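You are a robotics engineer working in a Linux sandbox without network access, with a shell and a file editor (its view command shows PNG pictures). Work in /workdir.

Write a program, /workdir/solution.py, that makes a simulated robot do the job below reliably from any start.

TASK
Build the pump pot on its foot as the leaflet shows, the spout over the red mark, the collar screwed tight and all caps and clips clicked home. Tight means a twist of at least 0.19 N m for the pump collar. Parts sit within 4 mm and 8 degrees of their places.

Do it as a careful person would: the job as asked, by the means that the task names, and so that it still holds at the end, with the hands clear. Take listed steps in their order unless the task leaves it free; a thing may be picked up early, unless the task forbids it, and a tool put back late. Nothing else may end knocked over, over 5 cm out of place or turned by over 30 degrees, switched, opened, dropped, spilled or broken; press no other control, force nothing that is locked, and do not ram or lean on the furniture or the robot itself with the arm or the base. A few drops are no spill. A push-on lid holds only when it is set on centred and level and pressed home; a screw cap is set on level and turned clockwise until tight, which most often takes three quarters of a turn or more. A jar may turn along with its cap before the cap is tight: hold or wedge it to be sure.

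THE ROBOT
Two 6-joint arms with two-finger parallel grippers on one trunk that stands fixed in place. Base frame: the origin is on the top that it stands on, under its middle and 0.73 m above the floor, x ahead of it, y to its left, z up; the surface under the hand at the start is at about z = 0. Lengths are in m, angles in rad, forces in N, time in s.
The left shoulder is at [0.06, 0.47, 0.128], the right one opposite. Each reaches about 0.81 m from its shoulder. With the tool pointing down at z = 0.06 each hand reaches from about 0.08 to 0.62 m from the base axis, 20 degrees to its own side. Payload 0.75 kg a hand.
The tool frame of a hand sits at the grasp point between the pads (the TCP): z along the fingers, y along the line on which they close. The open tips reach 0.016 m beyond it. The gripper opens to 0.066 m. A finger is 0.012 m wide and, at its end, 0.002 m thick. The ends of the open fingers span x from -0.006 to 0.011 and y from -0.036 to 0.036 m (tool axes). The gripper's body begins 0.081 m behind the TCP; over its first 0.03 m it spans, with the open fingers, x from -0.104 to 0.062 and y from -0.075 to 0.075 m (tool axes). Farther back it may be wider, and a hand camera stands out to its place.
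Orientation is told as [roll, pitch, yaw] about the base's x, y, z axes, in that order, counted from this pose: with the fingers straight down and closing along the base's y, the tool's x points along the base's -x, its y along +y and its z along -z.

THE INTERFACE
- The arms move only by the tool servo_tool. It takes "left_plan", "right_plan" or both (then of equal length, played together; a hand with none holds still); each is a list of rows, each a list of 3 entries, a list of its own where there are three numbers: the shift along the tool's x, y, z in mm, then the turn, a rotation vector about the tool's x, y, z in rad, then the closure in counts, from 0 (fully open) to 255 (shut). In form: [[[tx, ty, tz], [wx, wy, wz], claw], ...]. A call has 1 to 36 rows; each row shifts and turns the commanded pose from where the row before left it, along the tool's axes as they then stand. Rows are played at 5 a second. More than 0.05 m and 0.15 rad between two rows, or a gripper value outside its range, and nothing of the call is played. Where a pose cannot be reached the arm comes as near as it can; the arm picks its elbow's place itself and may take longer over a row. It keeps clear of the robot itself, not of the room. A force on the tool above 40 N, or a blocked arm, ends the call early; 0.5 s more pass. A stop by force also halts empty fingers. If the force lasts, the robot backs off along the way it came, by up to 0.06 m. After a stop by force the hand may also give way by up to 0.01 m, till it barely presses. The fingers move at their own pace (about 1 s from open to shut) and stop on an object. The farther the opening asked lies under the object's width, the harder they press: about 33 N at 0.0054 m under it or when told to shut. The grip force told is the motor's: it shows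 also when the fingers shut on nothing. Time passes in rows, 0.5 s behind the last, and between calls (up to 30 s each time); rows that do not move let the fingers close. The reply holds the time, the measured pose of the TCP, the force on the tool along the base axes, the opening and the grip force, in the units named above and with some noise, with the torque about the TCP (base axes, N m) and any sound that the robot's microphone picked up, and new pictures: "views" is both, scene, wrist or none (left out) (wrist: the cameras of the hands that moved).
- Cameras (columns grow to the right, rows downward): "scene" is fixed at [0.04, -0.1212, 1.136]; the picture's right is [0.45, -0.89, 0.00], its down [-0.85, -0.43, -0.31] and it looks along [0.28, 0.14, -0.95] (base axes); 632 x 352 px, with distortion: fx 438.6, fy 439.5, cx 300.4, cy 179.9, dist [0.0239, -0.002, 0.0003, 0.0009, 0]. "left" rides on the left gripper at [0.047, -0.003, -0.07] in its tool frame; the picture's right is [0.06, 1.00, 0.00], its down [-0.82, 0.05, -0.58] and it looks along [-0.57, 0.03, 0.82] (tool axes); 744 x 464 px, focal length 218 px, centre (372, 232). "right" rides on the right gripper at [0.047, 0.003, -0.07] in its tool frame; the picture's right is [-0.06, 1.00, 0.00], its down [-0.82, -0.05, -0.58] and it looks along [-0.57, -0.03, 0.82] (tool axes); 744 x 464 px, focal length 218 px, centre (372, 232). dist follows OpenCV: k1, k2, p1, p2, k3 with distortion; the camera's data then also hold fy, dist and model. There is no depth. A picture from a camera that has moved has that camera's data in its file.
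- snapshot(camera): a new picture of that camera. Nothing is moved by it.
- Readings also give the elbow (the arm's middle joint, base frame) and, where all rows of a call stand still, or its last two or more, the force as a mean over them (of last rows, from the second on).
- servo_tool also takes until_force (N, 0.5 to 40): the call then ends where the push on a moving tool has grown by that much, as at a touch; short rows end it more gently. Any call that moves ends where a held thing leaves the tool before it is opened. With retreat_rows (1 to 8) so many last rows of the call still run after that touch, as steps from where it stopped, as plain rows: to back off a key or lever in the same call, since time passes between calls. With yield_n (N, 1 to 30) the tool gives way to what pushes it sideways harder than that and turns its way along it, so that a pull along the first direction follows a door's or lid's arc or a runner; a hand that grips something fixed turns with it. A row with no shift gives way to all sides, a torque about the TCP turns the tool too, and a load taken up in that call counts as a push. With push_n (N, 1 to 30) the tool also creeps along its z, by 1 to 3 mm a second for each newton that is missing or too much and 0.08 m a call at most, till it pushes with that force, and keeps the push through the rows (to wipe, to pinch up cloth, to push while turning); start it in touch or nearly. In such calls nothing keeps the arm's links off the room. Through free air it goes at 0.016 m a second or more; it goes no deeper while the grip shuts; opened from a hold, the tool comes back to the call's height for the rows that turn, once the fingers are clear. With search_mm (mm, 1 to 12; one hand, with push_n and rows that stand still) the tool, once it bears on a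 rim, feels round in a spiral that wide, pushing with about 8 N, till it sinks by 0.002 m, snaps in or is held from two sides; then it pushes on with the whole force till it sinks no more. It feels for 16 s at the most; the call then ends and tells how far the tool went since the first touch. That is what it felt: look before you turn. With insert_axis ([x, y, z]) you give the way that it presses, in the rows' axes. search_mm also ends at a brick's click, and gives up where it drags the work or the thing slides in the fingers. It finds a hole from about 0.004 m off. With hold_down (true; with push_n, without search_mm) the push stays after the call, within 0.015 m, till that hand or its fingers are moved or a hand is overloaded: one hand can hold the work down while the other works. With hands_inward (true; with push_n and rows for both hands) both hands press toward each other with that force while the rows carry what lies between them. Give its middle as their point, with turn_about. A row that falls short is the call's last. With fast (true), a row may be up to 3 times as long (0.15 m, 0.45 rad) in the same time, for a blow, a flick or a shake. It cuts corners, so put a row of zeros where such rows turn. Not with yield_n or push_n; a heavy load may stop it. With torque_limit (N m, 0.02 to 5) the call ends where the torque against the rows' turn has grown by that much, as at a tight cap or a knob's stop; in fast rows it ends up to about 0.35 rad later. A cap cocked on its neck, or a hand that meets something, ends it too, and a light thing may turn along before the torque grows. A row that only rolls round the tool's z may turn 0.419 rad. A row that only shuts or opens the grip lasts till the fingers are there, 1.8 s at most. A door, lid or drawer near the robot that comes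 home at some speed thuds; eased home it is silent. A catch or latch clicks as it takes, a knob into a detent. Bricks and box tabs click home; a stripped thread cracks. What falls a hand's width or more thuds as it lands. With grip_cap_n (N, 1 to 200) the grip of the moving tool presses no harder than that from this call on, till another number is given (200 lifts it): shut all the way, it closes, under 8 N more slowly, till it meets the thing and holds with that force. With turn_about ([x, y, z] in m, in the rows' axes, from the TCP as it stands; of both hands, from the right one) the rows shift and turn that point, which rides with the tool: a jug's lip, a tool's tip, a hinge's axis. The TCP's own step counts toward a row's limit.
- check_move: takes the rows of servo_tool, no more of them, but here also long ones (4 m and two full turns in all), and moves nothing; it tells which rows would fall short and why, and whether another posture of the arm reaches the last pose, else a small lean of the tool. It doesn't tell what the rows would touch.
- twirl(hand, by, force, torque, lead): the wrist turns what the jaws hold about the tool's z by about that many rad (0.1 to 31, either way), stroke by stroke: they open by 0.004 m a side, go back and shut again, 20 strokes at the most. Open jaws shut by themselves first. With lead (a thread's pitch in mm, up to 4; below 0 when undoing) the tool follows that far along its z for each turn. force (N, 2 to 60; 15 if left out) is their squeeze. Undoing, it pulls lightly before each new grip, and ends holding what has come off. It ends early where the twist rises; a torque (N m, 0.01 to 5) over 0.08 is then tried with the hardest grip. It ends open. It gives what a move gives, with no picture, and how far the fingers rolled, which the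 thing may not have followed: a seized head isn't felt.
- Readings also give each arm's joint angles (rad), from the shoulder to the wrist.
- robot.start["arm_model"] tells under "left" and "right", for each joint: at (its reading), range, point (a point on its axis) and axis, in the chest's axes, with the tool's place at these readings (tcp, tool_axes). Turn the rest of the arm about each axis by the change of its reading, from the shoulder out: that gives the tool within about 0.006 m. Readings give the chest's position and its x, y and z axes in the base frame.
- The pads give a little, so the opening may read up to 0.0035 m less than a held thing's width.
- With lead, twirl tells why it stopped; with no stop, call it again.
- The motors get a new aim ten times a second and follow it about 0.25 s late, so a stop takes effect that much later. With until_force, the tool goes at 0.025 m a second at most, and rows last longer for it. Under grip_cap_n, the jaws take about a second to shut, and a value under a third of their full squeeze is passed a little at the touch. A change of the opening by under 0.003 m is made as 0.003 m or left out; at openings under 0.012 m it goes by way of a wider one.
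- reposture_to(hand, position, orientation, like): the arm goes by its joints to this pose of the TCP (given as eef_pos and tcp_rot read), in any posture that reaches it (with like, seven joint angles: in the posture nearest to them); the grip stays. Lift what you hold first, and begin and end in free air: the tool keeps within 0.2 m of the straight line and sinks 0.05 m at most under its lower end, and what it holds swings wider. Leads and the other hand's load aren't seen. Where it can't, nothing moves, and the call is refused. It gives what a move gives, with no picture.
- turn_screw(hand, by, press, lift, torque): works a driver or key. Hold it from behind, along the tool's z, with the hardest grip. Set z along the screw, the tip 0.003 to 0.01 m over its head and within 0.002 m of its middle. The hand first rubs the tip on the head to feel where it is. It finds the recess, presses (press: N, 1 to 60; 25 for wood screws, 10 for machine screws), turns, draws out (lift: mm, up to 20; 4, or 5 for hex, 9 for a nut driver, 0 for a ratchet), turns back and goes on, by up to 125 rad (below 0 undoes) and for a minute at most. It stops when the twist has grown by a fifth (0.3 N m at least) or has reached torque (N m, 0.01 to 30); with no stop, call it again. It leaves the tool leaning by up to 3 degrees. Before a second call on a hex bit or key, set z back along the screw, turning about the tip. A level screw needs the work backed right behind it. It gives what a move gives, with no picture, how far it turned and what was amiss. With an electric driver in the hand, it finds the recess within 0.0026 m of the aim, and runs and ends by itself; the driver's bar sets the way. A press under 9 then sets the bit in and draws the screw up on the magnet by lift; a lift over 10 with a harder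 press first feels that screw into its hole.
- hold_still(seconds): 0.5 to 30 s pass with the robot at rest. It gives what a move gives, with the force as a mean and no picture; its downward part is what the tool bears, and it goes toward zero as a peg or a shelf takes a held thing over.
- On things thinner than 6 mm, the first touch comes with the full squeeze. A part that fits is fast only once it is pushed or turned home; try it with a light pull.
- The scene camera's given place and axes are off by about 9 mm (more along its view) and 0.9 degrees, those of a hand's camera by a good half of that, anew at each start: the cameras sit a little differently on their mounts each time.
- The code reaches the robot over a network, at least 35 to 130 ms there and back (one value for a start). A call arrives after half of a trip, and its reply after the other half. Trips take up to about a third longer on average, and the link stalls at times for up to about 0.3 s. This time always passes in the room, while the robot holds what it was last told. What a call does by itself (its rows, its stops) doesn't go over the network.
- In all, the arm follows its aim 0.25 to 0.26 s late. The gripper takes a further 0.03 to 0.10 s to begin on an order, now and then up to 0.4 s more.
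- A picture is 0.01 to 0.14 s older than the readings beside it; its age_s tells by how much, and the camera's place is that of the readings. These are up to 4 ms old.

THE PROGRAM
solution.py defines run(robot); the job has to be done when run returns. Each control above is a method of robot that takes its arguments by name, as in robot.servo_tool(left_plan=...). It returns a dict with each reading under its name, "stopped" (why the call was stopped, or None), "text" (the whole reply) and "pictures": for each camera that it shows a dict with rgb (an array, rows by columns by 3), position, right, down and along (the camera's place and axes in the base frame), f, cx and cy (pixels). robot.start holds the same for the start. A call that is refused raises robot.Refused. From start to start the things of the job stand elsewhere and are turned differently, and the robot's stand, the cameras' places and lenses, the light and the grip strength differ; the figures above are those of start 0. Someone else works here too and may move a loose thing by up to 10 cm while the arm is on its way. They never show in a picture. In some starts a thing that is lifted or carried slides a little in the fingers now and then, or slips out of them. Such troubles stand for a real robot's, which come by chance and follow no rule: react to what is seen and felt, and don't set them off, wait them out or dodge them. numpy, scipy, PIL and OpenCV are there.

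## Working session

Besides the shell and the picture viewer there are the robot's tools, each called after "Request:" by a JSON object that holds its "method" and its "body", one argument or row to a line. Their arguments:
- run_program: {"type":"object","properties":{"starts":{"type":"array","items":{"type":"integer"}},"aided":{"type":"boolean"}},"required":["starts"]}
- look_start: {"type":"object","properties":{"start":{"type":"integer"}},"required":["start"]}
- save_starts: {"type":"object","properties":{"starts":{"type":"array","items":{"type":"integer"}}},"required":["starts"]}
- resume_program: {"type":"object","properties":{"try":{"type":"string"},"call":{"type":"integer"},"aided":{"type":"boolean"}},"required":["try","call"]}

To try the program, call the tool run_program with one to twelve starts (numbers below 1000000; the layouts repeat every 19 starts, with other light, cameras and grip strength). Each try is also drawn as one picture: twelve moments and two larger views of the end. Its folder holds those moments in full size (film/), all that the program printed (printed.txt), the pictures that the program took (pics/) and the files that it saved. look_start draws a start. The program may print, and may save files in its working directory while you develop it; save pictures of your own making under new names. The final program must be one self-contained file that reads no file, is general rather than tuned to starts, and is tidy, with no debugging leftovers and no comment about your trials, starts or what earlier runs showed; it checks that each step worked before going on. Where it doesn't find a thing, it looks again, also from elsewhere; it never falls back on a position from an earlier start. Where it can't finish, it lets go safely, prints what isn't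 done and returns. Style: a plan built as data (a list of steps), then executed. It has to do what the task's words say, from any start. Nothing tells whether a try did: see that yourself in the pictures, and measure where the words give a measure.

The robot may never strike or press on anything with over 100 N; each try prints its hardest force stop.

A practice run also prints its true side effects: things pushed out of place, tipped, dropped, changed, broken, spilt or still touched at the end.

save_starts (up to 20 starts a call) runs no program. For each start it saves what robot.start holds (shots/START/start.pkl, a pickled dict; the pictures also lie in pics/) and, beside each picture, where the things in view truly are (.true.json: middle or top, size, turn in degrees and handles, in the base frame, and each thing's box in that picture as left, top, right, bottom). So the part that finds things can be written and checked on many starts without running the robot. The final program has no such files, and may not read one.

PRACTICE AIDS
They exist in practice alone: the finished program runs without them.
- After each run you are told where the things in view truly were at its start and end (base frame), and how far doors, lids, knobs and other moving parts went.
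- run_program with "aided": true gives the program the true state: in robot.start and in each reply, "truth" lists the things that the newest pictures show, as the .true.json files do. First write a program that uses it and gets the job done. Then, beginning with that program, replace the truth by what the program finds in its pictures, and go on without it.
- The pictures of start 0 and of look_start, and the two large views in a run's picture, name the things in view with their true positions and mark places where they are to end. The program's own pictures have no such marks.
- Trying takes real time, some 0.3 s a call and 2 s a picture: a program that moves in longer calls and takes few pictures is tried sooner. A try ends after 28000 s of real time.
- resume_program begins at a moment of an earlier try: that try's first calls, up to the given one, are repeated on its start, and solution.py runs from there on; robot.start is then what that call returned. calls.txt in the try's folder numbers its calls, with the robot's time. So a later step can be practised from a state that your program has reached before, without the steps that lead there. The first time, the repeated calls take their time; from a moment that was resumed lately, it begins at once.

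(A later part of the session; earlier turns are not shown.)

```bash
cd /workdir; cat src/s1_geom.py src/s2_parts.py
```

```text
"""Builds the pump pot on its foot, in the order of the leaflet.

The arms first look over the table; the parts that they see also calibrate the arms and their cameras.
Then the steps of PLAN are carried out: each part is found, taken, measured in the hand, set in its place
and checked there. Poses are 4 x 4 matrices in the base frame; lengths are in m, those of shapes in mm.
"""
from contextlib import suppress
from copy import copy
from dataclasses import dataclass

import cv2
import numpy as np
from scipy.optimize import least_squares
from scipy.spatial import ConvexHull
from scipy.spatial.transform import Rotation

UP = np.array([0.0, 0.0, 1.0])
X, Y, Z = 0, 1, 2
RANDOM = np.random.default_rng(0)


class Trouble(Exception):
    """Something did not go as meant."""


class NoWay(Trouble):
    """An arm cannot get where it is wanted; it has not moved."""


class NoRoom(NoWay):
    """A hand has no room where it would have to let a part go."""


# ---------------------------------------------------------------- geometry

def norm(v):
    return np.sqrt((v * v).sum(-1))


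def unit(v):
    return v / np.maximum(norm(v), 1e-12)[..., None]


def pose(rotation=np.eye(3), position=(0, 0, 0)):
    T = np.eye(4)
    T[:3, :3], T[:3, 3] = rotation, position
    return T


def shift(x=0.0, y=0.0, z=0.0):
    return pose(position=(x, y, z))


def turn(axis, angle):
    """The turn about one of the axes X, Y, Z; an array of angles gives an array of poses."""
    i, j = (axis + 1) % 3, (axis + 2) % 3
    T = np.zeros(np.shape(angle) + (4, 4))
    T[..., axis, axis] = T[..., 3, 3] = 1
    T[..., i, i] = T[..., j, j] = np.cos(angle)
    T[..., j, i] = np.sin(angle)
    T[..., i, j] = -T[..., j, i]
    return T


def inv(T):
    return np.linalg.inv(T)


def apply(T, points):
    return points @ T[:3, :3].T + T[:3, 3]


def twist(x):
    """The pose of a rotation vector and a shift, given as six numbers."""
    return pose(Rotation.from_rotvec(x[:3]).as_matrix(), x[3:])


def untwist(T):
    return np.r_[Rotation.from_matrix(T[:3, :3]).as_rotvec(), T[:3, 3]]


def tilt_of(T):
    return np.arccos(np.clip(T[2, 2], -1, 1))


def yaw_of(T):
    return np.arctan2(T[1, 0] - T[0, 1], T[0, 0] + T[1, 1])


def wrap(angle):
    return (angle + np.pi) % (2 * np.pi) - np.pi


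# ---------------------------------------------------------------- shapes

def box(x0, x1, y0, y1, z0, z1):
    return [(x, y, z) for x in (x0, x1) for y in (y0, y1) for z in (z0, z1)]


def prism(outline, half_width):
    return [(x, y, z) for x in (-half_width, half_width) for y, z in outline]


class Shape:
    """A profile of (r, z) points, anticlockwise, turned about z, and convex blocks given by their corners."""

    def __init__(self, profile=(), blocks=()):
        self.profile = np.array(profile, float).reshape(-1, 2) / 1000
        self.sides = np.roll(self.profile, -1, 0) - self.profile
        self.normals = unit(self.sides[:, ::-1] * [1, -1])
        self.blocks = [np.array(corners, float) / 1000 for corners in blocks]
        self.planes, self.lines = [], []
        for corners in self.blocks:
            hull = ConvexHull(corners)
            self.planes.append(np.unique(hull.equations.round(6), axis=0))
            for face, neighbours in enumerate(hull.neighbors):
                for k, other in enumerate(neighbours):
                    n0, n1 = hull.equations[[face, other], :3]
                    if other > face and n0 @ n1 < 0.99:
                        self.lines.append((*corners[np.delete(hull.simplices[face], k)], n0, n1))
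        self.points = np.vstack(self.blocks + [self.wire(0.022)])
        ring = turn(Z, np.arange(16) * np.pi / 8)[:, :3, :3]
        self.pieces = [np.linspace(b[:, None], b, 6).reshape(-1, 3) for b in self.blocks]
        self.pieces += [(ring @ [[r0, r1], [0, 0], [z0, z1]]).swapaxes(1, 2).reshape(-1, 3) for (r0, z0), (r1, z1)
                                     in zip(self.profile, self.profile + self.sides) if z1 > z0]
        self.low, self.high = self.points.min(0), self.points.max(0)
        self.middle = (self.low + self.high) / 2
        self.radius = norm(self.points - self.middle).max()

    def wire(self, step):
        """Points spread over the turned surface and along the edges of the blocks."""
        points = [np.linspace(a, b, int(norm(b - a) / step) + 2) for a, b, _, _ in self.lines]
        for start, side in zip(self.profile, self.sides):
            for r, z in np.linspace(start, start + side, int(norm(side) / step) + 1, endpoint=False):
                angles = np.linspace(0, 2 * np.pi, 4 * int(1.6 * r / step + 1.6), endpoint=False)
                points.append(np.c_[r * np.cos(angles), r * np.sin(angles), z + 0 * angles])
        return np.vstack(points)

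    def distance(self, points):
        """How far the points lie outside the shape."""
        nearest = np.full(len(points), np.inf)
        if len(self.profile):
            r = np.hypot(points[:, :1], points[:, 1:2]) - self.profile[:, 0]
            z = points[:, 2:] - self.profile[:, 1]
            dr, dz = self.sides.T
            along = np.clip((r * dr + z * dz) / (dr * dr + dz * dz), 0, 1)
            crossed = ((z < 0) != (z < dz)) & ((r * dz < z * dr) == (dz > 0))
            nearest = np.hypot(r - along * dr, z - along * dz).min(1) * (1 - 2 * (crossed.sum(1) % 2))
        for planes in self.planes:
            beyond = points @ planes[:, :3].T + planes[:, 3]
            nearest = np.minimum(nearest, beyond.max(1))
        return nearest

    def hides(self, eye, points):
        """Which of the points the shape hides from the eye."""
        rays = points - eye
        hidden = np.zeros(len(points), bool)
        if len(self.profile):
            a, b = self.normals.T
            c = (self.normals * self.profile).sum(1) - b * eye[2]
            e = b * rays[:, 2:]
            square = a * a * (rays[:, :2] ** 2).sum(1)[:, None] - e * e
            square = np.where(abs(square) < 1e-16, 1e-16, square)
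            linear = a * a * (rays[:, :2] @ eye[:2])[:, None] + c * e
            root = linear ** 2 - square * (a * a * (eye[:2] @ eye[:2]) - c * c)
            for sign in (-1, 1):
                t = (sign * np.sqrt(np.maximum(root, 0)) - linear) / square
                r = np.hypot(eye[0] + t * rays[:, :1], eye[1] + t * rays[:, 1:2]) - self.profile[:, 0]
                z = eye[2] + t * rays[:, 2:] - self.profile[:, 1]
                along = (r * self.sides[:, 0] + z * self.sides[:, 1]) / (self.sides ** 2).sum(1)
                on_side = (root > -1e-16) & (along >= 0) & (along <= 1) & (abs(r * a + z * b) < 1e-5)
                hidden |= (on_side & (t > 0) & (t < 1)).any(1)
        for planes in self.planes:
            slope = rays @ planes[:, :3].T
            t = -(planes[:, :3] @ eye + planes[:, 3]) / np.where(abs(slope) < 1e-12, 1e-12, slope)
            hidden |= np.where(slope < 0, t, 0).max(1, initial=0) < np.where(slope >= 0, t, 1).min(1, initial=1)
        return hidden

    def edges(self, eye, step):
        """Points on the edges that the eye sees, their tangents and normals, and which lie on the outline."""
        found = []

        def add(points, *vectors):
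            found.append([points] + [np.broadcast_to(v, points.shape) for v in vectors])

        def shares(length):
            count = int(length / step + 0.6)
            return (np.arange(count)[:, None] + 0.5) / max(count, 1)

        away, bearing = np.hypot(eye[0], eye[1]), np.arctan2(eye[1], eye[0])
        for i, (r, z) in enumerate(self.profile):
            n0, n1, side = self.normals[i - 1], self.normals[i], self.sides[i]
            if r > 0:
                angles = bearing + np.linspace(0, 2 * np.pi, int(2 * np.pi * r / step) + 6, endpoint=False)
                out = np.c_[np.cos(angles), np.sin(angles), 0 * angles]
                add(out * r + UP * z, out[:, [1, 0, 2]] * [-1, 1, 0], out * n0[0] + UP * n0[1],
                    out * n1[0] + UP * n1[1])
            grazing = n1[0] * r - n1[1] * (eye[2] - z)
            if abs(grazing) < abs(n1[0]) * away and r + side[0] / 2 > 0:
                line = self.profile[i] + shares(norm(side)) * side
                for sign in (-1, 1):
                    angle = bearing + sign * np.arccos(grazing / n1[0] / away)
                    out = np.array([np.cos(angle), np.sin(angle), 0])
                    normal, lean = out * n1[0] + UP * n1[1], unit(eye - out * r - UP * z) * 0.3
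                    add(line[:, :1] * out + line[:, 1:] * UP, unit(out * side[0] + UP * side[1]),
                        normal + lean, normal - lean)
        for a, b, n0, n1 in self.lines:
            add(a + shares(norm(b - a)) * (b - a), unit(b - a), n0, n1)
        points, tangents, n0, n1 = (np.concatenate(column) for column in zip(*found))
        facing0, facing1 = ((n * (eye - points)).sum(1) > 0 for n in (n0, n1))
        normals, outline = unit(n0 + n1), facing0 != facing1
        keep = outline | (facing0 & ((n0 * n1).sum(1) < 0.85))
        keep[keep] = ~self.hides(eye, points[keep] + normals[keep] * 2e-4)
        return points[keep], tangents[keep], normals[keep], outline[keep]


# ---------------------------------------------------------------- the parts

PAD = np.array([0.003, 0.0, 0.012])     # the point of the tool, just behind the fingertips, that a pinch is made at
FULL_OPEN = 0.0659


@dataclass
class Part:
    """A thing on the table. It stands on z = 0 of its own frame as it will stand in the pot."""
    shape: Shape
    colour: str
    pinches: tuple = ()     # (pose in the part with y along the closing line, width, pitches about that line)
    spins: int = 24         # in how many directions about its z it can be pinched
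    keyed: bool = False     # whether its turn about z matters in the pot
    dent: float = 1.0       # how far under its width the fingers are shut; little for what is soft
    rests: tuple = (np.eye(4),)     # the poses in which it can lie on the table
    fallen: tuple = ()      # those in which it may lie besides, after a fall
    cues: tuple = ()        # what it is looked for by, besides its colour
    alike: tuple = ()       # other poses that it can be taken in: end for end, or leant over by the closing fingers
    rise: float = 0.012     # how far it is lifted straight up
    weak_pinches: tuple = ()        # those that only do to move it to a better place
    key: str = ""           # the colour of its blocks, if only they show how it is turned

    def __post_init__(self):
        spun = turn(Z, np.arange(self.spins) * 2 * np.pi / self.spins)
        kinds = [(at, width, pitch) for at, width, pitches in [*self.pinches, *self.weak_pinches]
                 for pitch in np.radians(pitches)]
        self.grasps = np.array([spun @ at @ turn(Y, np.pi + pitch) @ shift(*-PAD) for at, _, pitch in kinds])
        self.widths = np.array([width for _, width, _ in kinds])
        self.slants = np.array([pitch for _, _, pitch in kinds])
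        self.weak = np.where(np.arange(len(kinds)) < sum(len(pinch[2]) for pinch in self.pinches), 0, np.inf)[:, None]


def across(z, diameter, most=45):
    return [(shift(z=z / 1000), diameter / 1000, range(-most, most + 1, 15))]


def by_wall(z, radius, most=45):
    return [(shift(0, side * radius / 1000, z / 1000), 0.003, range(-most, most + 1, 15)) for side in (-1, 1)]


def hoop(inner, outer, height):
    return [(inner, 0), (outer - 0.7, 0), (outer, 0.9), (outer, height - 1), (outer - 0.8, height), (inner, height)]


def lying(height, lean, along):
    """The pose of a part whose z leans by so many degrees, with the point so far along it at that height."""
    return shift(z=height / 1000) @ turn(Y, np.radians(lean)) @ shift(z=-along / 1000)


def end_for_end(height):
    return (shift(z=height / 1000) @ turn(X, np.pi),)


def mirrored(*blocks):
    return [[(side * x, y, z) for x, y, z in block] for block in blocks for side in (-1, 1)]


FOOT = Shape([(0, 0), (60, 0), (60, 6.5), (59.2, 7.6), (12, 7.6), (12, 13), (10.5, 14.5), (4.9, 14.5), (4.9, 29.7),
              (3.5, 31.5), (0, 31.5)], [[(x, y, z) for x, y in ((-11, -58), (11, -58), (0, -72)) for z in (0, 8)]])
PAN = Shape([(5.5, 0), (57.3, 0), (58, 1), (58, 27), (57.3, 28), (56, 28), (54.7, 26.5), (54.7, 4), (5.5, 4)])
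LINER = Shape([(0, 0), (20.9, 0), (32.6, 8.4), (40.9, 17.6), (43.8, 29.4), (43.8, 86), (40.9, 98.6), (33.8, 108.6),
               (21, 113.4), (21, 133.7), (17.1, 133.7), (17.1, 108.6), (0, 108.6)])
SHOULDER = Shape([(55, 0), (58, 0), (58, 19.3), (56.4, 22.5), (28.2, 22.5), (28.2, 82.2), (25.9, 82.2), (25.9, 22.5),
                  (21.2, 22.5), (21.2, 19.5), (55, 19.5)],
                 mirrored(box(7.8, 10.7, -52.4, -31.1, 22.5, 31.2), box(35.7, 39, -10.5, 10.5, 22.5, 34.8),
                          box(49.1, 52.4, -10.5, 10.5, 22.5, 34.8), box(39, 49.1, 7.8, 10.5, 22.5, 34.8),
                          box(39, 49.1, -10.5, -7.8, 22.5, 34.8)))
RISER = Shape([(0, 0), (4, 0), (4, 104.7), (12.7, 104.7), (16, 108.1), (16, 119.1), (23.3, 119.1), (23.3, 132.2),
               (22.4, 133), (0, 133)])
SPOUT = Shape(blocks=[prism([(26.7, 0), (26.7, 18.5), (-12, 18.5), (-26.7, 7.1), (-26.7, 0)], 6.7)])
BELLOWS = Shape([(11.9, 0), (23, 0), (24.5, 1.5), (24.5, 25.5), (23.6, 27.7), (13.4, 27.7), (11.9, 26)])
PLATE = Shape([(0, 0), (24.7, 0), (24.7, 3.7), (15, 3.7), (15, 26.1), (13.5, 27.7), (0, 27.7)])
COLLAR = Shape([(29, 0), (31.9, 0), (31.9, 8.7), (27.9, 11.2), (27.9, 21.3), (15.6, 21.3), (15.6, 19), (26, 19),
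                (29, 9)])
PRESS_CAP = Shape([(0, 0), (20.9, 0), (20.9, 11.4), (18.4, 13.7), (0, 13.7)])
HANDLE = Shape(blocks=mirrored(box(39.4, 48.9, -6.1, 6.1, 0, 115.6))
               + [prism([(-6.1, 115.6), (6.1, 115.6), (6.1, 126), (4.1, 128), (-4.1, 128), (-6.1, 126)], 48.9)])
HOLDER = Shape(blocks=[box(-57.9, 57.9, -19.8, 19.8, 0, 7)]
               + mirrored(box(30.3, 57.9, 8.3, 17.7, 7, 33), box(30.3, 57.9, -17.7, -8.3, 7, 33)))
STAND = Shape([(0, 0), (35.6, 0), (35.6, 7.5), (34.6, 8.5), (11, 8.5), (11, 68.3), (10, 69.3), (6.6, 69.3),
               (4.6, 67.3), (4.6, 8.5), (0, 8.5)])

SHELF = Shape(blocks=[box(0, 12, -224, 224, 124, 136), box(24, 90, -218, -206, 0, 124), box(24, 90, 206, 218, 0, 124)])

JACKET_PINCHES = [(shift(-way * aside, side * 0.0527, z), 0.003, [way * pitch]) for way in (-1, 1) for side in (-1, 1)
                  for aside, z, pitch in ((0.004, 0.122, 38), (0.007, 0.126, 47), (0.008, 0.1285, 55))]
RISER_PINCHES = [(shift(z=z), 0.008, (-135, -120, -105, -90, -75, -60, -45, 45, 60, 75, 90, 105, 120, 135)) for z in (0.09, 0.055)]
SPOUT_PINCHES = [(shift(0, y, 0.0145) @ turn(Z, side * np.pi / 2), 0.0134, range(-45, 46, 15))
                 for y in (0.0, -0.008) for side in (-1, 1)]
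SPOUT_PINCHES += [(turn(Z, half) @ shift(0.0038 * np.sin(np.radians(pitch)), 0, 0.0048 + 0.0038 * np.cos(np.radians(pitch))),
                   0.0534, [pitch]) for half in (0, np.pi) for pitch in (-60, -52, -45, -38, -30, 30, 38, 45, 52, 60)]
SPOUT_PINCHES += [(shift(0, 0.004, 0.0092) @ turn(Y, side * np.pi / 2) @ turn(Z, half * np.pi / 2), 0.0185, range(-45, 46, 15))
                  for side in (-1, 1) for half in (-1, 1)]

PARTS = {
    "foot": Part(FOOT, "black", keyed=True, key="red"),
    "ball ring": Part(Shape(hoop(12.6, 28, 8)), "yellow", across(6.5, 56, 30)),
    "bottom pan": Part(PAN, "cream", by_wall(14, 56.1, 30)),
    "pivot cap": Part(Shape(hoop(0, 9, 16)), "gold", across(9, 18), fallen=(lying(9, 90, 8),)),
    "liner seat": Part(Shape([(9.7, 0), (29, 0), (29, 22.8), (9.7, 17.8)]), "orange", across(14, 58), dent=0.0035),
    "glass liner": Part(LINER, "metal", across(121, 42), fallen=(lying(43.8, 90, 60),)),
    "steel jacket": Part(Shape([(51.3, 0), (54, 0), (54, 130), (51.3, 130)]), "metal", by_wall(116, 52.7, 30),
                         rests=(np.eye(4), lying(54, 90, 65)), alike=end_for_end(130), cues=("bright",),
                         weak_pinches=JACKET_PINCHES),
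    "trim band": Part(Shape(hoop(55, 58.3, 16)), "red", by_wall(13.5, 56.6, 15)),
    "neck seal": Part(Shape(hoop(22.4, 27.8, 8)), "blue", by_wall(7.2, 25.1, 15)),
    "shoulder": Part(SHOULDER, "cream", across(66, 56.4), keyed=True, key="cream"),
    "riser tube": Part(RISER, "black", across(127, 46.6, 90), weak_pinches=RISER_PINCHES, rests=(lying(13.6, 80.8, 67),), cues=("metal",)),
    "spout": Part(SPOUT, "black", SPOUT_PINCHES, spins=1, keyed=True,
                  rests=(np.eye(4), lying(6.7, 90, 9), lying(6.7, -90, 9))),
    "bellows": Part(BELLOWS, "white", across(23, 49), dent=0.003, fallen=(lying(24.5, 90, 14),)),
    "spring": Part(Shape(hoop(9, 11, 27)), "metal", across(21, 22), fallen=(lying(11, 90, 13.5),),
                   alike=end_for_end(27)),
    "push plate": Part(PLATE, "tan", across(20, 30)),
    "collar": Part(COLLAR, "black", across(16.5, 60, 30)),
    "press cap": Part(PRESS_CAP, "red", across(7.5, 41.8)),
    "handle": Part(HANDLE, "black", [(shift(z=0.123), 0.0122, (-15, -22, -30, -37, -45, -52, -60))], spins=2, rise=0.034,
                   alike=tuple(shift(z=0.013) @ turn(X, lean) @ shift(z=-0.013) for lean in (-0.11, 0.11))),
    "handle holder": Part(HOLDER, "wood", spins=2),
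    "shelf": Part(SHELF, "wood"),
    "riser stand": Part(STAND, "metal"),
    "tower": Part(SHOULDER, "cream", [(shift(z=0.055), 0.0564, (-90, -80, -70, 70, 80, 90))]),
}
```

```bash
cd /workdir; cat src/s3_see.py src/s4_arm.py
```

```text
# ---------------------------------------------------------------- pictures

SPHERE = unit(np.array([p for p in np.ndindex(3, 3, 3) if p != (1, 1, 1)]) - 1.0)


def fingertips(width):
    """The front half of the two fingers, in the tool's frame."""
    half = width * 500
    return Shape(blocks=[[(x, side * half, 16) for x in (-2.1, 8.3)]
                         + [(x, side * (half + y), -32) for x in (-16.6, 17.9) for y in (3.4, 21)] for side in (-1, 1)])


def finger_backs(width):
    half = width * 500
    return Shape(blocks=[[(x, side * (half + y), z) for z, xs, ys in ((-30, (-17, 18), (2.5, 22)),
                                                                      (-52, (-28, 29), (4.5, 29)),
                                                                      (-62, (-28, 29), (5, 29)))
                          for x in xs for y in ys] for side in (-1, 1)])


def camera_pose(picture):
    axes = np.c_[picture["right"], picture["down"], picture["along"]]
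    return pose(Rotation.from_matrix(axes).as_matrix(), picture["position"])


class View:
    """A picture of an arm's camera, the pose T of that camera, and the pixels that the robot itself leaves free."""

    def __init__(self, picture, arm, balls):
        self.rgb, self.f = picture["rgb"], picture["f"]
        self.centre = np.array([picture["cx"], picture["cy"]]) - 0.5
        self.arm, self.q, self.width, self.balls = arm, arm.q, arm.width, balls
        self.shades = None
        self.orient()

    def orient(self):
        """Places the camera by the arm's calibration as it now stands."""
        self.tool = self.arm.tool(self.q)
        self.T = self.tool @ self.arm.lens()
        self.own = [(fingertips(self.width + 0.001), self.tool)]
        self.free = np.pad(np.ones_like(self.rgb[8:, 8:, 0]), 4)
        for corners in finger_backs(self.width).blocks:
            self.mask(apply(self.tool, corners))
        for *middle, radius in self.balls:
            self.mask(middle + SPHERE * radius)

    def pixels(self, local):
        return local[..., :2] / np.maximum(local[..., 2:], 1e-3) * self.f + self.centre

    def project(self, points):
        return self.pixels(apply(inv(self.T), points))

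    def mask(self, points):
        """Takes the convex hull of the points out of the free pixels."""
        local = apply(inv(self.T), points)
        if (local[:, 2] > 0.004).sum() > 2:
            corners = np.clip(self.pixels(local[local[:, 2] > 0.004]), -3e4, 3e4).astype(np.int32)
            cv2.fillConvexPoly(self.free, cv2.convexHull(corners), 0)

    def without(self, things):
        """The same view with the pixels of these things taken out."""
        view = copy(self)
        view.free = np.ones_like(self.free)
        for shape, T in things:
            for piece in shape.pieces:
                view.mask(apply(T, piece))
        view.free = self.free & cv2.erode(view.free, np.ones((5, 5), np.uint8))
        return view

    def pick(self, image, uv):
        rows, columns = self.free.shape
        return image[np.clip(uv[..., 1] + 0.5, 0, rows - 1).astype(int), np.clip(uv[..., 0] + 0.5, 0, columns - 1).astype(int)]

    def sees(self, uv):
        return self.pick(self.free, uv) > 0

    def outline(self, shape, T, others=(), spacing=3.0):
        """Where the edges of a shape at T show: points in the base frame, their pixels and normals there."""
        M = inv(self.T) @ T
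        eye = inv(M)[:3, 3]
        step = spacing * max(norm(eye - shape.middle), 0.06) / self.f
        points, tangents, normals, rim = shape.edges(eye, step)
        local = apply(M, points)
        uv = self.pixels(local)
        keep = (local[:, 2] > 0.01) & self.sees(uv)
        middle = apply(T, shape.middle) - self.T[:3, 3]
        for other, at in list(others) + self.own:
            there = apply(at, other.middle) - self.T[:3, 3]
            nearest = middle * np.clip(there @ middle / (middle @ middle), 0, 1)
            if keep.any() and norm(there - nearest) < other.radius + shape.radius:
                into = inv(at) @ T
                keep[keep] = ~other.hides(apply(into, eye), apply(into, points[keep] + normals[keep] * 5e-4))
        points, tangents, normals, rim, local, uv = (a[keep] for a in (points, tangents, normals, rim, local, uv))
        across_edge = unit(self.pixels(local + tangents @ M[:3, :3].T * 1e-4) - uv)[:, ::-1] * [1, -1]
        outward = self.pixels(local + normals @ M[:3, :3].T * 1e-4) - uv
        across_edge *= np.where((outward * across_edge).sum(1) < 0, -1, 1)[:, None]
        return apply(T, points), uv, across_edge, rim

    def sample(self, image, uv):
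        flat = uv.reshape(len(uv), -1, 2).astype(np.float32)
        values = cv2.remap(image, flat, None, cv2.INTER_CUBIC, borderMode=cv2.BORDER_REPLICATE)
        return values.reshape(uv.shape[:-1] + image.shape[2:])

    def steps(self, uv, normals, reach):
        """The steps in colour along each normal, every half pixel out to the reach: offsets and strengths."""
        d = np.arange(-reach - 1.25, reach + 1.3, 0.5)
        beside = np.array([-1.3, 0, 1.3])[:, None] * (normals[:, ::-1] * [1, -1])[:, None, None]
        colours = self.sample(self.rgb.astype(np.float32),
                              uv[:, None, None] + d[:, None, None] * normals[:, None, None] + beside).mean(2)
        rise = norm(colours[:, 3:] - colours[:, :-3])
        before, here, after = rise[:, :-2], rise[:, 1:-1], rise[:, 2:]
        peak = (here > before) & (here >= after)
        offsets = d[1:-4] + 0.75 + 0.25 * peak * (before - after) / np.minimum(before - 2 * here + after, -1e-6)
        contrast = here / (6 + 0.1 * colours.mean(2)[:, 2:-3])
        return offsets, peak * contrast ** 2 / (1 + contrast ** 2)

    def gradients(self, points, normals):
        """How many pixels each edge point moves along its normal for a shift of 1 m along each base axis."""
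        local = apply(inv(self.T), points)
        slope = np.c_[normals, -(normals * local[:, :2]).sum(1) / local[:, 2]] * self.f / local[:, 2:]
        return slope @ self.T[:3, :3].T


def nearest_steps(offsets, strengths, blur):
    """For every place along each normal: the step that draws an edge there most, and its strength."""
    count = offsets.shape[1]
    best, drawn, strength = np.zeros(offsets.shape), offsets.copy(), np.zeros(offsets.shape)
    for k in range(-min(int(5 * blur), count - 1), min(int(5 * blur), count - 1) + 1):
        here, there = np.s_[:, max(-k, 0):count - max(k, 0)], np.s_[:, max(k, 0):count + min(k, 0)]
        pull = strengths[there] * np.exp(-0.5 * (k / 2 / blur) ** 2)
        wins = pull > best[here]
        for table, value in ((best, pull), (drawn, offsets[there]), (strength, strengths[there])):
            np.copyto(table[here], value, where=wins)
    return drawn, strength


@dataclass
class Fit:
    T: np.ndarray
    match: float = 0.0      # the share of the edges that the pictures bear out
    count: int = 0          # how many edge points were in view
    colour: float = 0.0     # the share of them that have the part's colour

    @property
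    def quality(self):
        return self.match * self.colour


def fit(shape, T, views, spread, frame=None, others=()):
    """Moves a shape from T till its edges lie on those of the pictures.

    The spread says how far it may be off: three turns and three shifts in the given frame, or in the base's axes
    about its middle. Many guesses are drawn to the edges together, and the best one is kept.
    """
    frame = pose(position=apply(T, shape.middle)) if frame is None else frame
    spread, state, result = np.array(spread, float), np.zeros(6), Fit(T)
    for guesses, scatter, farthest in ((150, 1.0, 36), (40, 0.3, 10), (1, 0.0, 4), (1, 0.0, 3)):
        moved = frame @ twist(state * spread)
        seen = [(view, *view.outline(shape, moved @ inv(frame) @ T, others, 4.5 if guesses > 1 else 3.0)[:3])
                for view in views]
        seen = [entry for entry in seen if len(entry[1]) > 3]
        if not seen:
            return Fit(T)
        slopes = np.vstack([view.gradients(points, normals) for view, points, _, normals in seen]) @ frame[:3, :3]
        levers = (np.vstack([entry[1] for entry in seen]) - moved[:3, 3]) @ frame[:3, :3]
        J = np.c_[np.cross(levers, slopes), slopes] * spread
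        reach = int(np.clip(2.5 * scatter * np.percentile(norm(J), 90) + 3, 3, farthest))
        offsets, strengths = map(np.vstack, zip(*(view.steps(uv, n, reach) for view, _, uv, n in seen)))
        trust = min(1.0, 60 / len(J))
        tried = RANDOM.normal(0, scatter, (guesses, 6))
        tried[0] = 0
        products, rows = (J[:, :, None] * J[:, None]).reshape(-1, 36), np.arange(len(J))
        for blur in (min(reach / 4, 4.0), min(reach / 5, 2.2), 1.2 if guesses > 1 else 0.8):
            drawn, strength = nearest_steps(offsets, strengths, blur)
            for _ in range(3):
                at = tried @ J.T
                column = np.clip(2 * (at + reach) + 0.5, 0, 4 * reach).astype(int)
                miss = drawn[rows, column] - at
                weight = strength[rows, column] * np.exp(-0.5 * (miss / blur) ** 2)
                score = weight.sum(1) * trust - 0.5 * ((state + tried) ** 2).sum(1)
                gain = trust * 2 / blur ** 2
                tried = tried + np.linalg.solve((weight @ products).reshape(-1, 6, 6) * gain + np.eye(6),
                                                ((weight * miss) @ J * gain - state - tried)[..., None])[..., 0]
        state = state + tried[score.argmax()]
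        result = Fit(frame @ twist(state * spread) @ inv(frame) @ T, weight[score.argmax()].mean(), len(J))
    return result


# ---------------------------------------------------------------- the arms

UPPER_ARM, UPPER_BEND, FOREARM, HAND = np.hypot(0.3, 0.06), np.arctan2(0.06, 0.3), 0.3, 0.2
JOINT_LOW = np.array([-2.9, -1.7, 0.42, -2.93, 0.22, -2.93])        # the wrist is never straightened
JOINT_HIGH = np.array([2.9, 1.15, 3.0, 2.93, 2.08, 2.93])
STIFFNESS = np.array([170.0, 230.0, 300.0, 60.0, 80.0, 20.0])                       # N m / rad
FRICTION = np.array([1.5, 16, 5.5, 1.5, 5, 2]) / 1000       # how far a moving joint lags behind its aim
SAG = np.array([0, -5, 0, 2, 0, 0]) / 1000
NEAR_ENOUGH = np.array([1.5, 4, 3, 3, 3, 4]) / 1000
ROLL_PITCH_YAW_ZERO = np.diag([-1.0, 1.0, -1.0])


def hand_balls(width):
    """Balls (x, y, z, radius) that fill the hand, with the room that each piece of it is to be given."""
    balls = [(x, y, z, 0.008) for x in (-0.012, 0.011) for y in np.linspace(-0.071, 0.071, 10) for z in (-0.079, -0.091)]
    balls += [(0.047, 0, -0.079, 0.019), (-0.085, 0, -0.114, 0.035), (-0.05, 0, -0.118, 0.027), (-0.028, 0, -0.086, 0.02),
              (-0.016, 0, -0.116, 0.034), (-0.01, 0, -0.157, 0.046), (0, 0, -0.2, 0.047)]
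    for back in (0.002, 0.007, 0.014, 0.024, 0.038, 0.054, 0.07, 0.083):
        inner, outer = 0.07 * back, min(0.44 * back + 0.0005, 0.028)
        radius = (outer - inner) / 2
        low, high = max(-0.0021 - 0.36 * back, -0.029), min(0.0083 + 0.24 * back, 0.026)
        balls += [(x, side * (width / 2 + inner + radius), 0.016 - back, radius + 0.03 * back)
                  for side in (-1, 1) for x in np.linspace(low + radius, high - radius, 3)]
    return np.array(balls)


class Arm:
    """One arm. Its joint angles q are those that it reads; poses are true ones, by way of the calibration."""

    def __init__(self, robot, side):
        self.robot, self.side = robot, side
        self.sign = -1 if side == "left" else 1
        self.shoulder = np.array([0.06, -0.47 * self.sign, 0.128])
        self.home = np.array([0.0, -0.35, 1.75, 0.0, 1.55, 0.0])
        self.errors = np.zeros(17)      # joint offsets, tilt and shift of the base, turn and shift of the camera
        self.sag, self.way = SAG.copy(), np.zeros(6)
        self.read(robot.start)
        self.aim, self.claw = self.q.copy(), 0
        self.mount = inv(self.links(self.q)[2]) @ camera_pose(robot.start["pictures"][side])
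        self.table = None               # the colour of the table to its camera
        self.clicked = self.emptied = False     # whether a click was heard, and whether a thing has left the fingers

    # ---- kinematics

    def links(self, q):
        """The poses of upper arm, forearm and tool of an arm without errors."""
        q = np.moveaxis(q, -1, 0)
        upper = shift(*self.shoulder) @ turn(Z, self.sign * q[0]) @ turn(Y, q[1])
        fore = upper @ shift(0.06, 0, 0.3) @ turn(Y, q[2])
        wrist = turn(Z, self.sign * q[3]) @ turn(Y, q[4]) @ turn(Z, self.sign * q[5])
        return upper, fore, fore @ shift(z=FOREARM) @ wrist @ shift(z=HAND)

    def solve(self, T):
        """The joint angles of an arm without errors; NaN where T is out of reach."""
        wrist = T[..., :3, 3] - T[..., :3, 2] * HAND - self.shoulder
        heading = np.arctan2(wrist[..., 1], wrist[..., 0])
        cosine = ((wrist ** 2).sum(-1) - UPPER_ARM ** 2 - FOREARM ** 2) / (2 * UPPER_ARM * FOREARM)
        bend = np.arccos(np.clip(cosine, -1, 1))
        lean = (np.arctan2(norm(wrist[..., :2]), wrist[..., 2])
                - np.arctan2(FOREARM * np.sin(bend), UPPER_ARM + FOREARM * np.cos(bend)))
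        M = turn(Y, -lean - bend) @ turn(Z, -heading) @ T
        roll = self.sign * np.arctan2(M[..., 1, 2], M[..., 0, 2])
        spin = self.sign * np.arctan2(M[..., 2, 1], -M[..., 2, 0])
        q = np.stack([self.sign * heading, lean - UPPER_BEND, bend + UPPER_BEND, roll,
                      np.arccos(np.clip(M[..., 2, 2], -1, 1)), spin], -1)
        return np.where((abs(cosine) < 1)[..., None], q, np.nan)

    def base(self, errors):
        return shift(*self.shoulder) @ twist(np.r_[errors[6:8], 0, errors[8:11]]) @ shift(*-self.shoulder)

    def tool(self, q=None, errors=None):
        q, errors = self.q if q is None else q, self.errors if errors is None else errors
        return self.base(errors) @ self.links(q + errors[:6])[2]

    def lens(self, errors=None):
        """The camera in the tool's frame."""
        return self.mount @ twist((self.errors if errors is None else errors)[11:])

    def joints(self, T):
        """The joint angles that bring the tool to T; NaN where there are none."""
        q = self.solve(inv(self.base(self.errors)) @ T) - self.errors[:6]
        return np.where(((q > JOINT_LOW) & (q < JOINT_HIGH)).all(-1)[..., None], q, np.nan)

    def balls(self, q, in_hand):
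        """The middles and radii of balls that fill the arm and those given in the tool's frame."""
        upper, fore, tool = (self.base(self.errors) @ link for link in self.links(q + self.errors[:6]))
        on_upper = np.array([(0, 0, 0.12, 0.05), (0, 0, 0.19, 0.045), (0, 0, 0.25, 0.045), (0, 0, 0.3, 0.05)])
        on_fore = np.c_[np.zeros((6, 2)), np.linspace(0, 0.25, 6), (0.06, 0.05, 0.04, 0.04, 0.045, 0.045)]
        sets = ((upper, on_upper), (fore, on_fore), (tool, in_hand))
        middles = [balls[:, :3] @ np.swapaxes(T[..., :3, :3], -1, -2) + T[..., None, :3, 3] for T, balls in sets]
        return np.concatenate(middles, -2), np.concatenate([balls[:, 3] for _, balls in sets])

    def give(self, point, wrench):
        """How far the aim has to lie beyond the joints for the tool to exert a torque and force at a point."""
        T = self.tool()
        motions = [untwist(shift(*-point) @ self.tool(self.q + step) @ inv(T) @ shift(*point)) / 1e-4
                   for step in np.eye(6) * 1e-4]
        return np.array(motions) @ wrench / STIFFNESS

    # ---- motion

    def read(self, reply):
        rotation = Rotation.from_euler("xyz", reply[self.side + "_tcp_rot"]).as_matrix() @ ROLL_PITCH_YAW_ZERO
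        coarse = np.array(reply[self.side + "_joint angles"])[[0, 1, 3, 4, 5, 6]]
        fine = self.solve(pose(rotation, reply[self.side + "_eef_pos"]))
        self.q = fine if abs(fine - coarse).max() < 0.03 else coarse
        self.width = reply[self.side + "_width"]
        self.force = np.array(reply[self.side + "_force"])
        self.torque = np.array(reply[self.side + "_ft_torque"])

    def play(self, aims, **options):
        """Sends the motors through a list of joint aims, one row each unless they lie too far apart."""
        qs = [self.aim]
        for aim in aims:
            step = abs(aim - qs[-1])
            count = int(max(step.sum() / 0.14, step @ [0.8, 0.8, 0.5, 0.2, 0.2, 0] / 0.048)) + 1
            move = untwist(inv(self.links(qs[-1])[2]) @ self.links(aim)[2])
            if norm(move[:3]) < 0.145 and norm(move[3:]) < 0.048 and step.max() < 0.16:
                count = 1
            qs.extend(np.linspace(qs[-1], aim, count + 1)[1:])
        poses = self.links(np.array(qs))[2]
        moves = [untwist(inv(a) @ b) for a, b in zip(poses, poses[1:])]
        rows = [[(move[3:] * 1000).tolist(), move[:3].tolist(), self.claw] for move in moves]
        for first in range(0, len(rows), 36):
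            plan = {self.side + "_plan": rows[first:first + 36]}
            if len(rows) > 4 and "hand would fall short" in self.robot.check_move(**plan)["text"]:
                raise NoWay(f"the {self.side} arm cannot go that way")
            reply = self.robot.servo_tool(**plan, **options)
            self.read(reply)
            self.aim = qs[min(first + 36, len(rows))]
            self.clicked |= any(line.startswith("heard") and ("snap" in line or "click" in line)
                                for line in reply["text"].splitlines())
            if reply["stopped"]:
                self.aim = self.q.copy()
                self.emptied |= "left the tool" in reply["text"]
                raise Trouble(f"the {self.side} arm was stopped: {reply['stopped']}")
            if "out of reach" in reply["text"] or abs(self.q - self.aim).max() > 0.15:
                self.aim = self.q + self.sag + self.way * FRICTION
                raise Trouble(f"the {self.side} arm did not get where it was sent")
        return reply

    def travel(self, waypoints, pace=1.0):
        """Goes through joint angles, gently at both ends, leading each joint by the lag of its friction."""
        path = np.vstack([np.linspace(a, b, 21)[:-1] for a, b in zip([self.q] + waypoints, waypoints)] + waypoints[-1:])
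        tools = self.links(path)[2]
        effort = np.maximum(norm(np.diff(tools[:, :3, 3], axis=0)) / 0.04, norm(np.diff(path, axis=0)) / 0.13) / pace
        done = np.r_[0, np.cumsum(effort + 1e-9)]
        count = int(done[-1] + min(done[-1] * 2, 3)) + 1
        speed = np.minimum(np.minimum(np.arange(count) + 1, np.arange(count, 0, -1) * 0.7), 3)
        marks = np.cumsum(speed) / speed.sum() * done[-1]
        qs = np.array([np.interp(marks, done, column) for column in path.T]).T
        aims = []
        for before, q in zip(np.vstack([self.q, qs]), qs):
            self.way = np.where(abs(q - before) > NEAR_ENOUGH / count, np.sign(q - before), self.way)
            aims.append(q + self.sag + self.way * FRICTION)
        self.play(aims)

    def learn(self, wanted, gain):
        self.sag = np.clip(self.sag + gain * np.clip(wanted - self.q, -0.008, 0.008), SAG - 0.035, SAG + 0.035)

    def reach(self, T):
        q = self.joints(T)
        if np.isnan(q).any():
            raise NoWay(f"the {self.side} arm cannot reach that far")
        return q

    def glide(self, T, pace=0.5):
        """Moves the tool to T along a straight line."""
        start = self.tool()
        move = untwist(inv(start) @ T)
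        count = int(max(norm(move[3:]) / 0.015, norm(move[:3]) / 0.1)) + 1
        qs = [self.reach(start @ twist(move * (k + 1) / count)) for k in range(count)]
        if abs(np.diff([self.q] + qs, axis=0)).max() > 0.8:
            raise NoWay(f"the {self.side} wrist would have to swing round")
        self.travel(qs, pace)
        self.learn(qs[-1], 0.3)

    def nudge(self, T, gain=0.5, beyond=0.0):
        """One small step toward T; in free air it learns how the joints sag."""
        wanted = self.reach(T)
        moving = abs(wanted - self.q) > NEAR_ENOUGH
        self.way = np.where(moving, np.sign(wanted - self.q), self.way)
        self.play([wanted + self.sag + self.way * FRICTION + beyond])
        self.learn(wanted, gain * (moving | (FRICTION < 0.003)))

    def settle(self, T, point=PAD, within=0.0005, tries=8):
        """Nudges till a point of the tool lies where it does at T."""
        for attempt in range(tries):
            now = self.tool()
            miss = apply(T, point) - apply(now, point)
            if max(norm(miss * [1, 1, 0.4]), 0.06 * norm(untwist(inv(now) @ T)[:3])) < within * (1 + attempt / 8):
                break
            self.nudge(T)

    def jaws(self, width):
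        self.claw = int(np.clip(round(255 * (1 - width / FULL_OPEN)), 0, 255))
        self.play([self.aim])
```

```bash
cd /workdir; cat src/s5_plan.py
```

```text
# ---------------------------------------------------------------- where things are, and ways between them

BACK_OFF = 0.055        # how far behind a grasp the hand comes in from and goes back to
RISE = 0.04             # from how high a part is set down on the table
ROOMY = 0.016           # how much wider than a part the fingers come in
STROKE = 5              # the length of a stroke round the collar, in 24ths of a turn
MAST = Shape([(0, 0), (50, 0), (50, 50), (42, 62), (38, 105), (0, 105)],
             [box(-26, 26, -26, 26, 95, 96) + box(-260, -100, -60, 60, 699, 700)])
ARM_BASE = Shape([(0, 0), (105, 0), (105, 22), (75, 22), (75, 85), (62, 185), (0, 185)])
LEAFLET = Shape(blocks=[[(x, y, z) for x, z in ((9, 124), (9, 138), (160, 400), (210, 400), (210, 124)) for y in (-224, 224)]])
ROOM = Shape(blocks=[box(205, 400, -1200, 1200, 0, 900), box(95, 210, -600, 560, 0, 80), box(-70, 210, -1200, -655, 0, 450),
                     box(-700, 0, -1200, -745, 0, 300), box(-195, -135, -750, -660, 0, 145),
                     box(-700, 210, 600, 1200, 0, 60), box(-260, 210, 620, 1200, 0, 260),
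                     box(-700, 210, 760, 1200, 0, 450)])      # wall, cartons and the neighbours' things, from the shelf
UNSEEN = Shape(blocks=[box(-100, 900, -900, 900, 0, 150), box(-100, 900, 660, 900, 0, 450), box(-100, 900, -900, -660, 0, 450),
                       [(x, y, z) for x, z in ((470, 140), (620, 400), (900, 400), (900, 140)) for y in (-300, 400)]])


@dataclass
class Hold:
    """A way to hold a part at one place."""
    arm: Arm
    grasp: np.ndarray       # the tool in the part's frame
    width: float
    cost: float
    alike: np.ndarray       # the part as the hand takes it, in the frame of the part as it lies
    room: float             # how much wider than the part the fingers come in


def opening_for(width, room):
    return min(width + room, FULL_OPEN)


def best_of(costs, count):
    """The indices of the lowest finite costs."""
    return [np.unravel_index(k, costs.shape) for k in costs.argsort(None)[:count] if np.isfinite(costs.flat[k])]


class Scene:
    def __init__(self, arms):
        self.arms = arms
        self.at = {}        # the pose of each thing that is known and in no hand
        self.held = {}      # arm: (name of the part, the tool in the part's frame)
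        self.room = [(UNSEEN, shift())]
        self.pot = ["foot"]     # the parts that have been put together
        self.doubts = set()     # the things that may not be where they are thought to be

    def other(self, arm):
        return self.arms[arm is self.arms[0]]

    def things(self, but=()):
        return [(PARTS[name].shape, T) for name, T in self.at.items() if name not in but and name not in self.doubts]

    def fixtures(self):
        bases = [(ARM_BASE, shift(*(arm.shoulder + arm.errors[8:11])[:2])) for arm in self.arms]
        return bases + [(MAST, shift())] + self.room

    def move_pot(self, motion):
        for name in self.pot:
            self.at[name] = motion @ self.at[name]

    def load(self, arm):
        """Balls in the tool's frame for the hand as it is, with what it holds."""
        balls = hand_balls(arm.width)
        if arm in self.held:
            name, grasp = self.held[arm]
            points = apply(inv(grasp), PARTS[name].shape.points)
            balls = np.vstack([balls, np.c_[points, np.zeros(len(points))]])
        return balls

    def clearance(self, arm, q, in_hand, things=None, mind_other=True, most=0.03):
        """The gap between an arm and all else for each row of joint angles, as far as it is under most."""
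        middles, radii = arm.balls(q, in_hand)
        gaps = np.minimum(middles[..., 2] - radii, most)
        gaps[:, :4] = most
        corner0, corner1 = middles.min((0, 1)), middles.max((0, 1))
        for shape, T in self.fixtures() + (self.things() if things is None else things):
            middle = apply(T, shape.middle)
            if norm(middle - np.clip(middle, corner0, corner1)) < shape.radius + most + 0.06:
                local = apply(inv(T), middles)
                near = np.maximum(shape.low - local, local - shape.high).max(-1) < radii + most
                near[:, :4] &= shape is not ARM_BASE
                gaps[near] = np.minimum(gaps[near], shape.distance(local[near]) - radii[np.nonzero(near)[1]])
        own = norm(middles[:, 10:, None] - middles[:, None, :3]).min(-1) - radii[10:] - 0.04
        gaps[:, 10:] = np.minimum(gaps[:, 10:], own)
        if mind_other:
            other = self.other(arm)
            centres, sizes = other.balls(other.q, self.load(other))
            near = norm(centres - np.clip(centres, corner0, corner1)) < sizes + most + 0.06
            for centre, size in zip(centres[near], sizes[near]):
                gaps = np.minimum(gaps, norm(middles - centre) - radii - size)
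        return gaps.min(1)

    def route(self, arm, goal, margin=0.02):
        """Waypoints from where the arm is to the goal that keep clear of everything: ways grow from both ends."""
        in_hand = self.load(arm)
        ends = np.array([arm.q, goal])
        end_gaps, end_tools = self.clearance(arm, ends, in_hand), arm.tool(ends)

        def is_clear(a, b):
            path = np.linspace(a, b, int(abs(a - b) @ [3, 3, 2, 1, 1, 1] / 0.15) + 3)
            away = norm(arm.tool(path)[:, None, :3, 3] - end_tools[:, :3, 3])
            needed = np.minimum((end_gaps - 0.002 + 0.15 * away).min(1), margin)
            return all((self.clearance(arm, path[k::3], in_hand) > needed[k::3]).all() for k in range(3))

        if is_clear(*ends):
            return [goal]
        ways = [[arm.q]], [[goal]]
        for attempt in range(800):
            wild, (own, others) = min(attempt / 60, 1.0), ways[::1 if attempt % 2 else -1]
            way = own[RANDOM.integers(len(own))]
            T = arm.tool(way[-1])
            move = (UP * RANDOM.uniform(0, 0.12) + RANDOM.normal(0, 0.05 * wild, 3)
                    + unit((arm.shoulder - T[:3, 3]) * [1, 1, 0]) * RANDOM.uniform(0, 0.1 * wild))
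            via = arm.joints(shift(*move * RANDOM.uniform(0.3, 1.2)) @ T)
            if RANDOM.uniform() < 0.4 * wild:
                toward = arm.home if RANDOM.uniform() < 0.5 else others[0][0]
                via = way[-1] + (toward - way[-1]) * RANDOM.uniform(0, 1, 6) * RANDOM.uniform(0.2, 1)
            if np.isnan(via).any() or not is_clear(way[-1], via):
                continue
            own.append(way + [via])
            for other in sorted(others, key=lambda other: norm(other[-1] - via))[:2]:
                if is_clear(via, other[-1]):
                    path = (own[-1] + other[::-1])[::1 if attempt % 2 else -1]
                    for k in range(len(path) - 2, 0, -1):
                        if is_clear(path[k - 1], path[k + 1]):
                            del path[k]
                    return path[1:]
        raise NoWay(f"the {arm.side} arm has no free way")

    def way_out(self, arm):
        """Where the hand has most room to go with what it has just picked up: straight up, or back as it came."""
        T, back = arm.tool(), -arm.tool()[:3, 2]
        moves = [unit(UP + back * share) * 0.035 for share in (0, 1, 4)]
        qs = [arm.joints(np.array([shift(*move * share) @ T for share in (0.4, 0.7, 1)])) for move in moves]
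        gaps = [-1 if np.isnan(q).any() else self.clearance(arm, q, self.load(arm), most=0.015).sum() for q in qs]
        return shift(*moves[np.argmax(gaps)]) @ T

    def go(self, arm, q):
        arm.travel(self.route(arm, q), 0.7 if arm in self.held else 1.0)

    def park(self, arm):
        if abs(arm.q - arm.home)[:3].max() > 0.1:
            self.go(arm, arm.home)

    def rate(self, arm, tools, width, way, things, slack=0.0):
        """The cost of each tool pose, with the ways from it back along the fingers and by the given shift."""
        flat = tools.reshape(-1, 4, 4)
        qs = arm.joints(np.array([flat, flat @ shift(z=-BACK_OFF), shift(*way) @ flat, flat @ shift(z=-0.02),
                                  shift(z=way[2] / 2) @ flat]))
        q = qs[0]
        strain = (3 * np.exp(-(qs[..., 4] / 0.3) ** 2) + 2 * np.exp((JOINT_LOW[2] - qs[..., 2]) / 0.25)).max(0)
        cost = strain + 0.15 * q[:, 3] ** 2 + 0.04 * q[:, 5] ** 2 + 5 * np.maximum(abs(qs - q).max((0, 2)) - 0.6, 0)
        cost, gap = np.nan_to_num(cost, nan=np.inf), np.full(len(q), np.inf)
        for station in qs:
            live = np.isfinite(cost) & (gap > 0)
            if live.any():
                gap[live] = np.minimum(gap[live], slack + self.clearance(arm, station[live], hand_balls(width),
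                                                                         things, False, 0.012))
        return np.where(gap > 0, cost + 0.004 / (abs(gap) + 0.002), np.inf).reshape(tools.shape[:-2])

    def rate_grasps(self, arm, name, T, way, room, alike=np.eye(4)):
        """The cost of each grasp of a part at T, with the fingers that much wider than the part."""
        part = PARTS[name]
        costs = np.empty(part.grasps.shape[:2])
        things = self.things([name]) + [(part.shape, T)]
        for width in np.unique(part.widths):
            kinds = part.widths == width
            costs[kinds] = self.rate(arm, T @ alike @ part.grasps[kinds], opening_for(width, room), way, things)
        return costs + 0.6 * part.slants[:, None] ** 2

    def best_hold(self, name, arm, taking, setting=np.zeros((1, 1)), alike=np.eye(4), room=ROOMY):
        """The cheapest grasp that does at both ends, by their costs."""
        part = PARTS[name]
        total = taking + (setting if part.keyed else setting.min(1, keepdims=True))
        kind, spin = np.unravel_index(total.argmin(), total.shape)
        return Hold(arm, part.grasps[kind, spin], part.widths[kind], total[kind, spin], alike, room)

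    def turned_to_suit(self, arm, goal, way):
        """The goal of the held part, turned about its axis as suits the arm best."""
        name, grasp = self.held[arm]
        part = PARTS[name]
        goals = goal @ turn(Z, np.arange(1 if part.keyed else part.spins) * 2 * np.pi / part.spins)
        costs = self.rate(arm, goals @ grasp, opening_for(arm.width, 0.006), way, self.things(), 0.003)
        if not np.isfinite(costs.min()):
            raise NoRoom(f"the hand has no room to set the {name} down")
        moves = np.array([untwist(inv(arm.tool()) @ T) for T in goals @ grasp])
        return goals[(costs + 20 * norm(moves[:, :3]) * (norm((arm.tool() @ inv(grasp) - goal)[:2, 3]) < 0.02)).argmin()]

    def lying_on(self, name):
        """The loose part, if any, that lies across this one."""
        shape = PARTS[name].shape
        for other, T in self.at.items():
            if other != name and other not in self.pot and PARTS[other].pinches and name not in self.pot:
                points = apply(T, PARTS[other].shape.wire(0.005))
                if T[:3, 2] @ UP < 0.9 and min(shape.distance(apply(inv(shift(z=z) @ self.at[name]), points)).min()
                                               for z in (0.005, 0.01, 0.02)) < 0:
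                    return other
        return None

    def screwing_holds(self):
        """A grasp on the tower, and one on the collar for the other hand from which it is free to make a stroke."""
        shoulder, collar = self.at["shoulder"], self.at["collar"]
        tower, part, pairs = PARTS["tower"], PARTS["collar"], []
        for arm in self.arms:
            helper = self.other(arm)
            holding = self.rate(helper, shoulder @ tower.grasps, FULL_OPEN, UP * 0, self.things())
            turning = self.rate_grasps(arm, "collar", collar, UP * 0.02, 0.006)
            turning = np.max([np.roll(turning, k, 1) for k in range(STROKE + 1)], 0)
            for kind, spin in best_of(turning, 12):
                grasps = part.grasps[kind, np.arange(spin, spin - STROKE - 1, -1)]
                qs = arm.joints(collar @ grasps)
                if not abs(np.diff(qs, axis=0)).max() < 0.8:
                    continue
                middles, radii = arm.balls(qs, hand_balls(FULL_OPEN))
                for index in best_of(holding, 30):
                    centres, sizes = helper.balls(helper.joints(shoulder @ tower.grasps[index]), hand_balls(FULL_OPEN))
                    gap = (norm(middles[:, :, None] - centres) - radii[:, None] - sizes).min()
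                    if gap > 0.004:
                        pairs.append((turning[kind, spin] + holding[index] + 0.02 / gap,
                                      Hold(helper, tower.grasps[index], tower.widths[0], 0, np.eye(4), ROOMY),
                                      Hold(arm, grasps[0], part.widths[0], 0, np.eye(4), ROOMY)))
        if not pairs:
            raise Trouble("the hands have no room to screw the collar on")
        return min(pairs, key=lambda pair: pair[0])[1:]

    def free_spots(self, name, rest, count):
        """Poses in which the part can be put on the table, with room round it, where both arms reach."""
        part = PARTS[name]
        spots = np.c_[RANDOM.uniform((0.12, -0.3), (0.42, 0.3), (600, 2)), np.full(600, 0.006)]
        angles = RANDOM.uniform(0, 2 * np.pi, 600)
        outline = apply(rest, part.shape.points[::len(part.shape.points) // 40 + 1])
        points = (outline @ turn(Z, -angles)[:, :3, :3] + spots[:, None]).reshape(-1, 3)
        room = np.full(len(points), 0.05)
        for shape, T in self.fixtures() + self.things([name]):
            near = norm(points - apply(T, shape.middle)) < shape.radius + 0.05
            room[near] = np.minimum(room[near], shape.distance(apply(inv(T), points[near])))
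            if shape.radius < part.shape.radius:
                room.reshape(600, -1)[norm(spots - T[:3, 3]) < norm(outline[:, :2]).max()] = 0
        room = room.reshape(600, -1).min(1)
        order = np.argsort(0.06 * abs(spots[:, 1]) - room + RANDOM.uniform(0, 0.02, 600))
        return [shift(*spots[k, :2]) @ turn(Z, angles[k]) @ rest for k in order if room[k] > 0.01][:count]

    def next_move(self, name, goal=None, way=None):
        """How to take a part, and where to set it down if it has no goal or no one grasp brings it there."""
        part, starts, stages = PARTS[name], [], []
        for alike in (np.eye(4),) + part.alike:
            room = ROOMY + 2 * norm(apply(alike, UP * part.shape.high[2])[:2])
            starts += [(arm, alike, room, 40 * (room - ROOMY)
                        + self.rate_grasps(arm, name, self.at[name], UP * part.rise, room, alike)) for arm in self.arms]

        def best_of_stages(starts):
            return min(((hold.cost * (1 if stop is None else 0.5) + further, hold, stop)
                        for arm, alike, room, first in starts for stop, costs, further in stages
                        for hold in [self.best_hold(name, arm, first, costs[arm], alike, room)]),
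                       key=lambda move: move[0], default=(np.inf, None, None))

        if goal is not None:
            stages.append((None, {arm: self.rate_grasps(arm, name, goal, way, 0.008) + part.weak for arm in self.arms}, 0))
        for good_enough in (4.5, 12, 1e9):
            for rest in part.rests:
                for spot in self.free_spots(name, rest, 16) if best_of_stages(starts)[0] > good_enough else []:
                    there = {arm: self.rate_grasps(arm, name, spot, UP * RISE, ROOMY) for arm in self.arms}
                    onward = best_of_stages([(arm, np.eye(4), ROOMY, there[arm]) for arm in self.arms])[0]
                    if goal is None or np.isfinite(onward):
                        stages.append((spot, there, 1 + (0 if goal is None else onward)))
        cost, hold, stop = best_of_stages(starts)
        if not np.isfinite(cost):
            raise Trouble(f"no hand can take the {name}")
        return hold, stop
```

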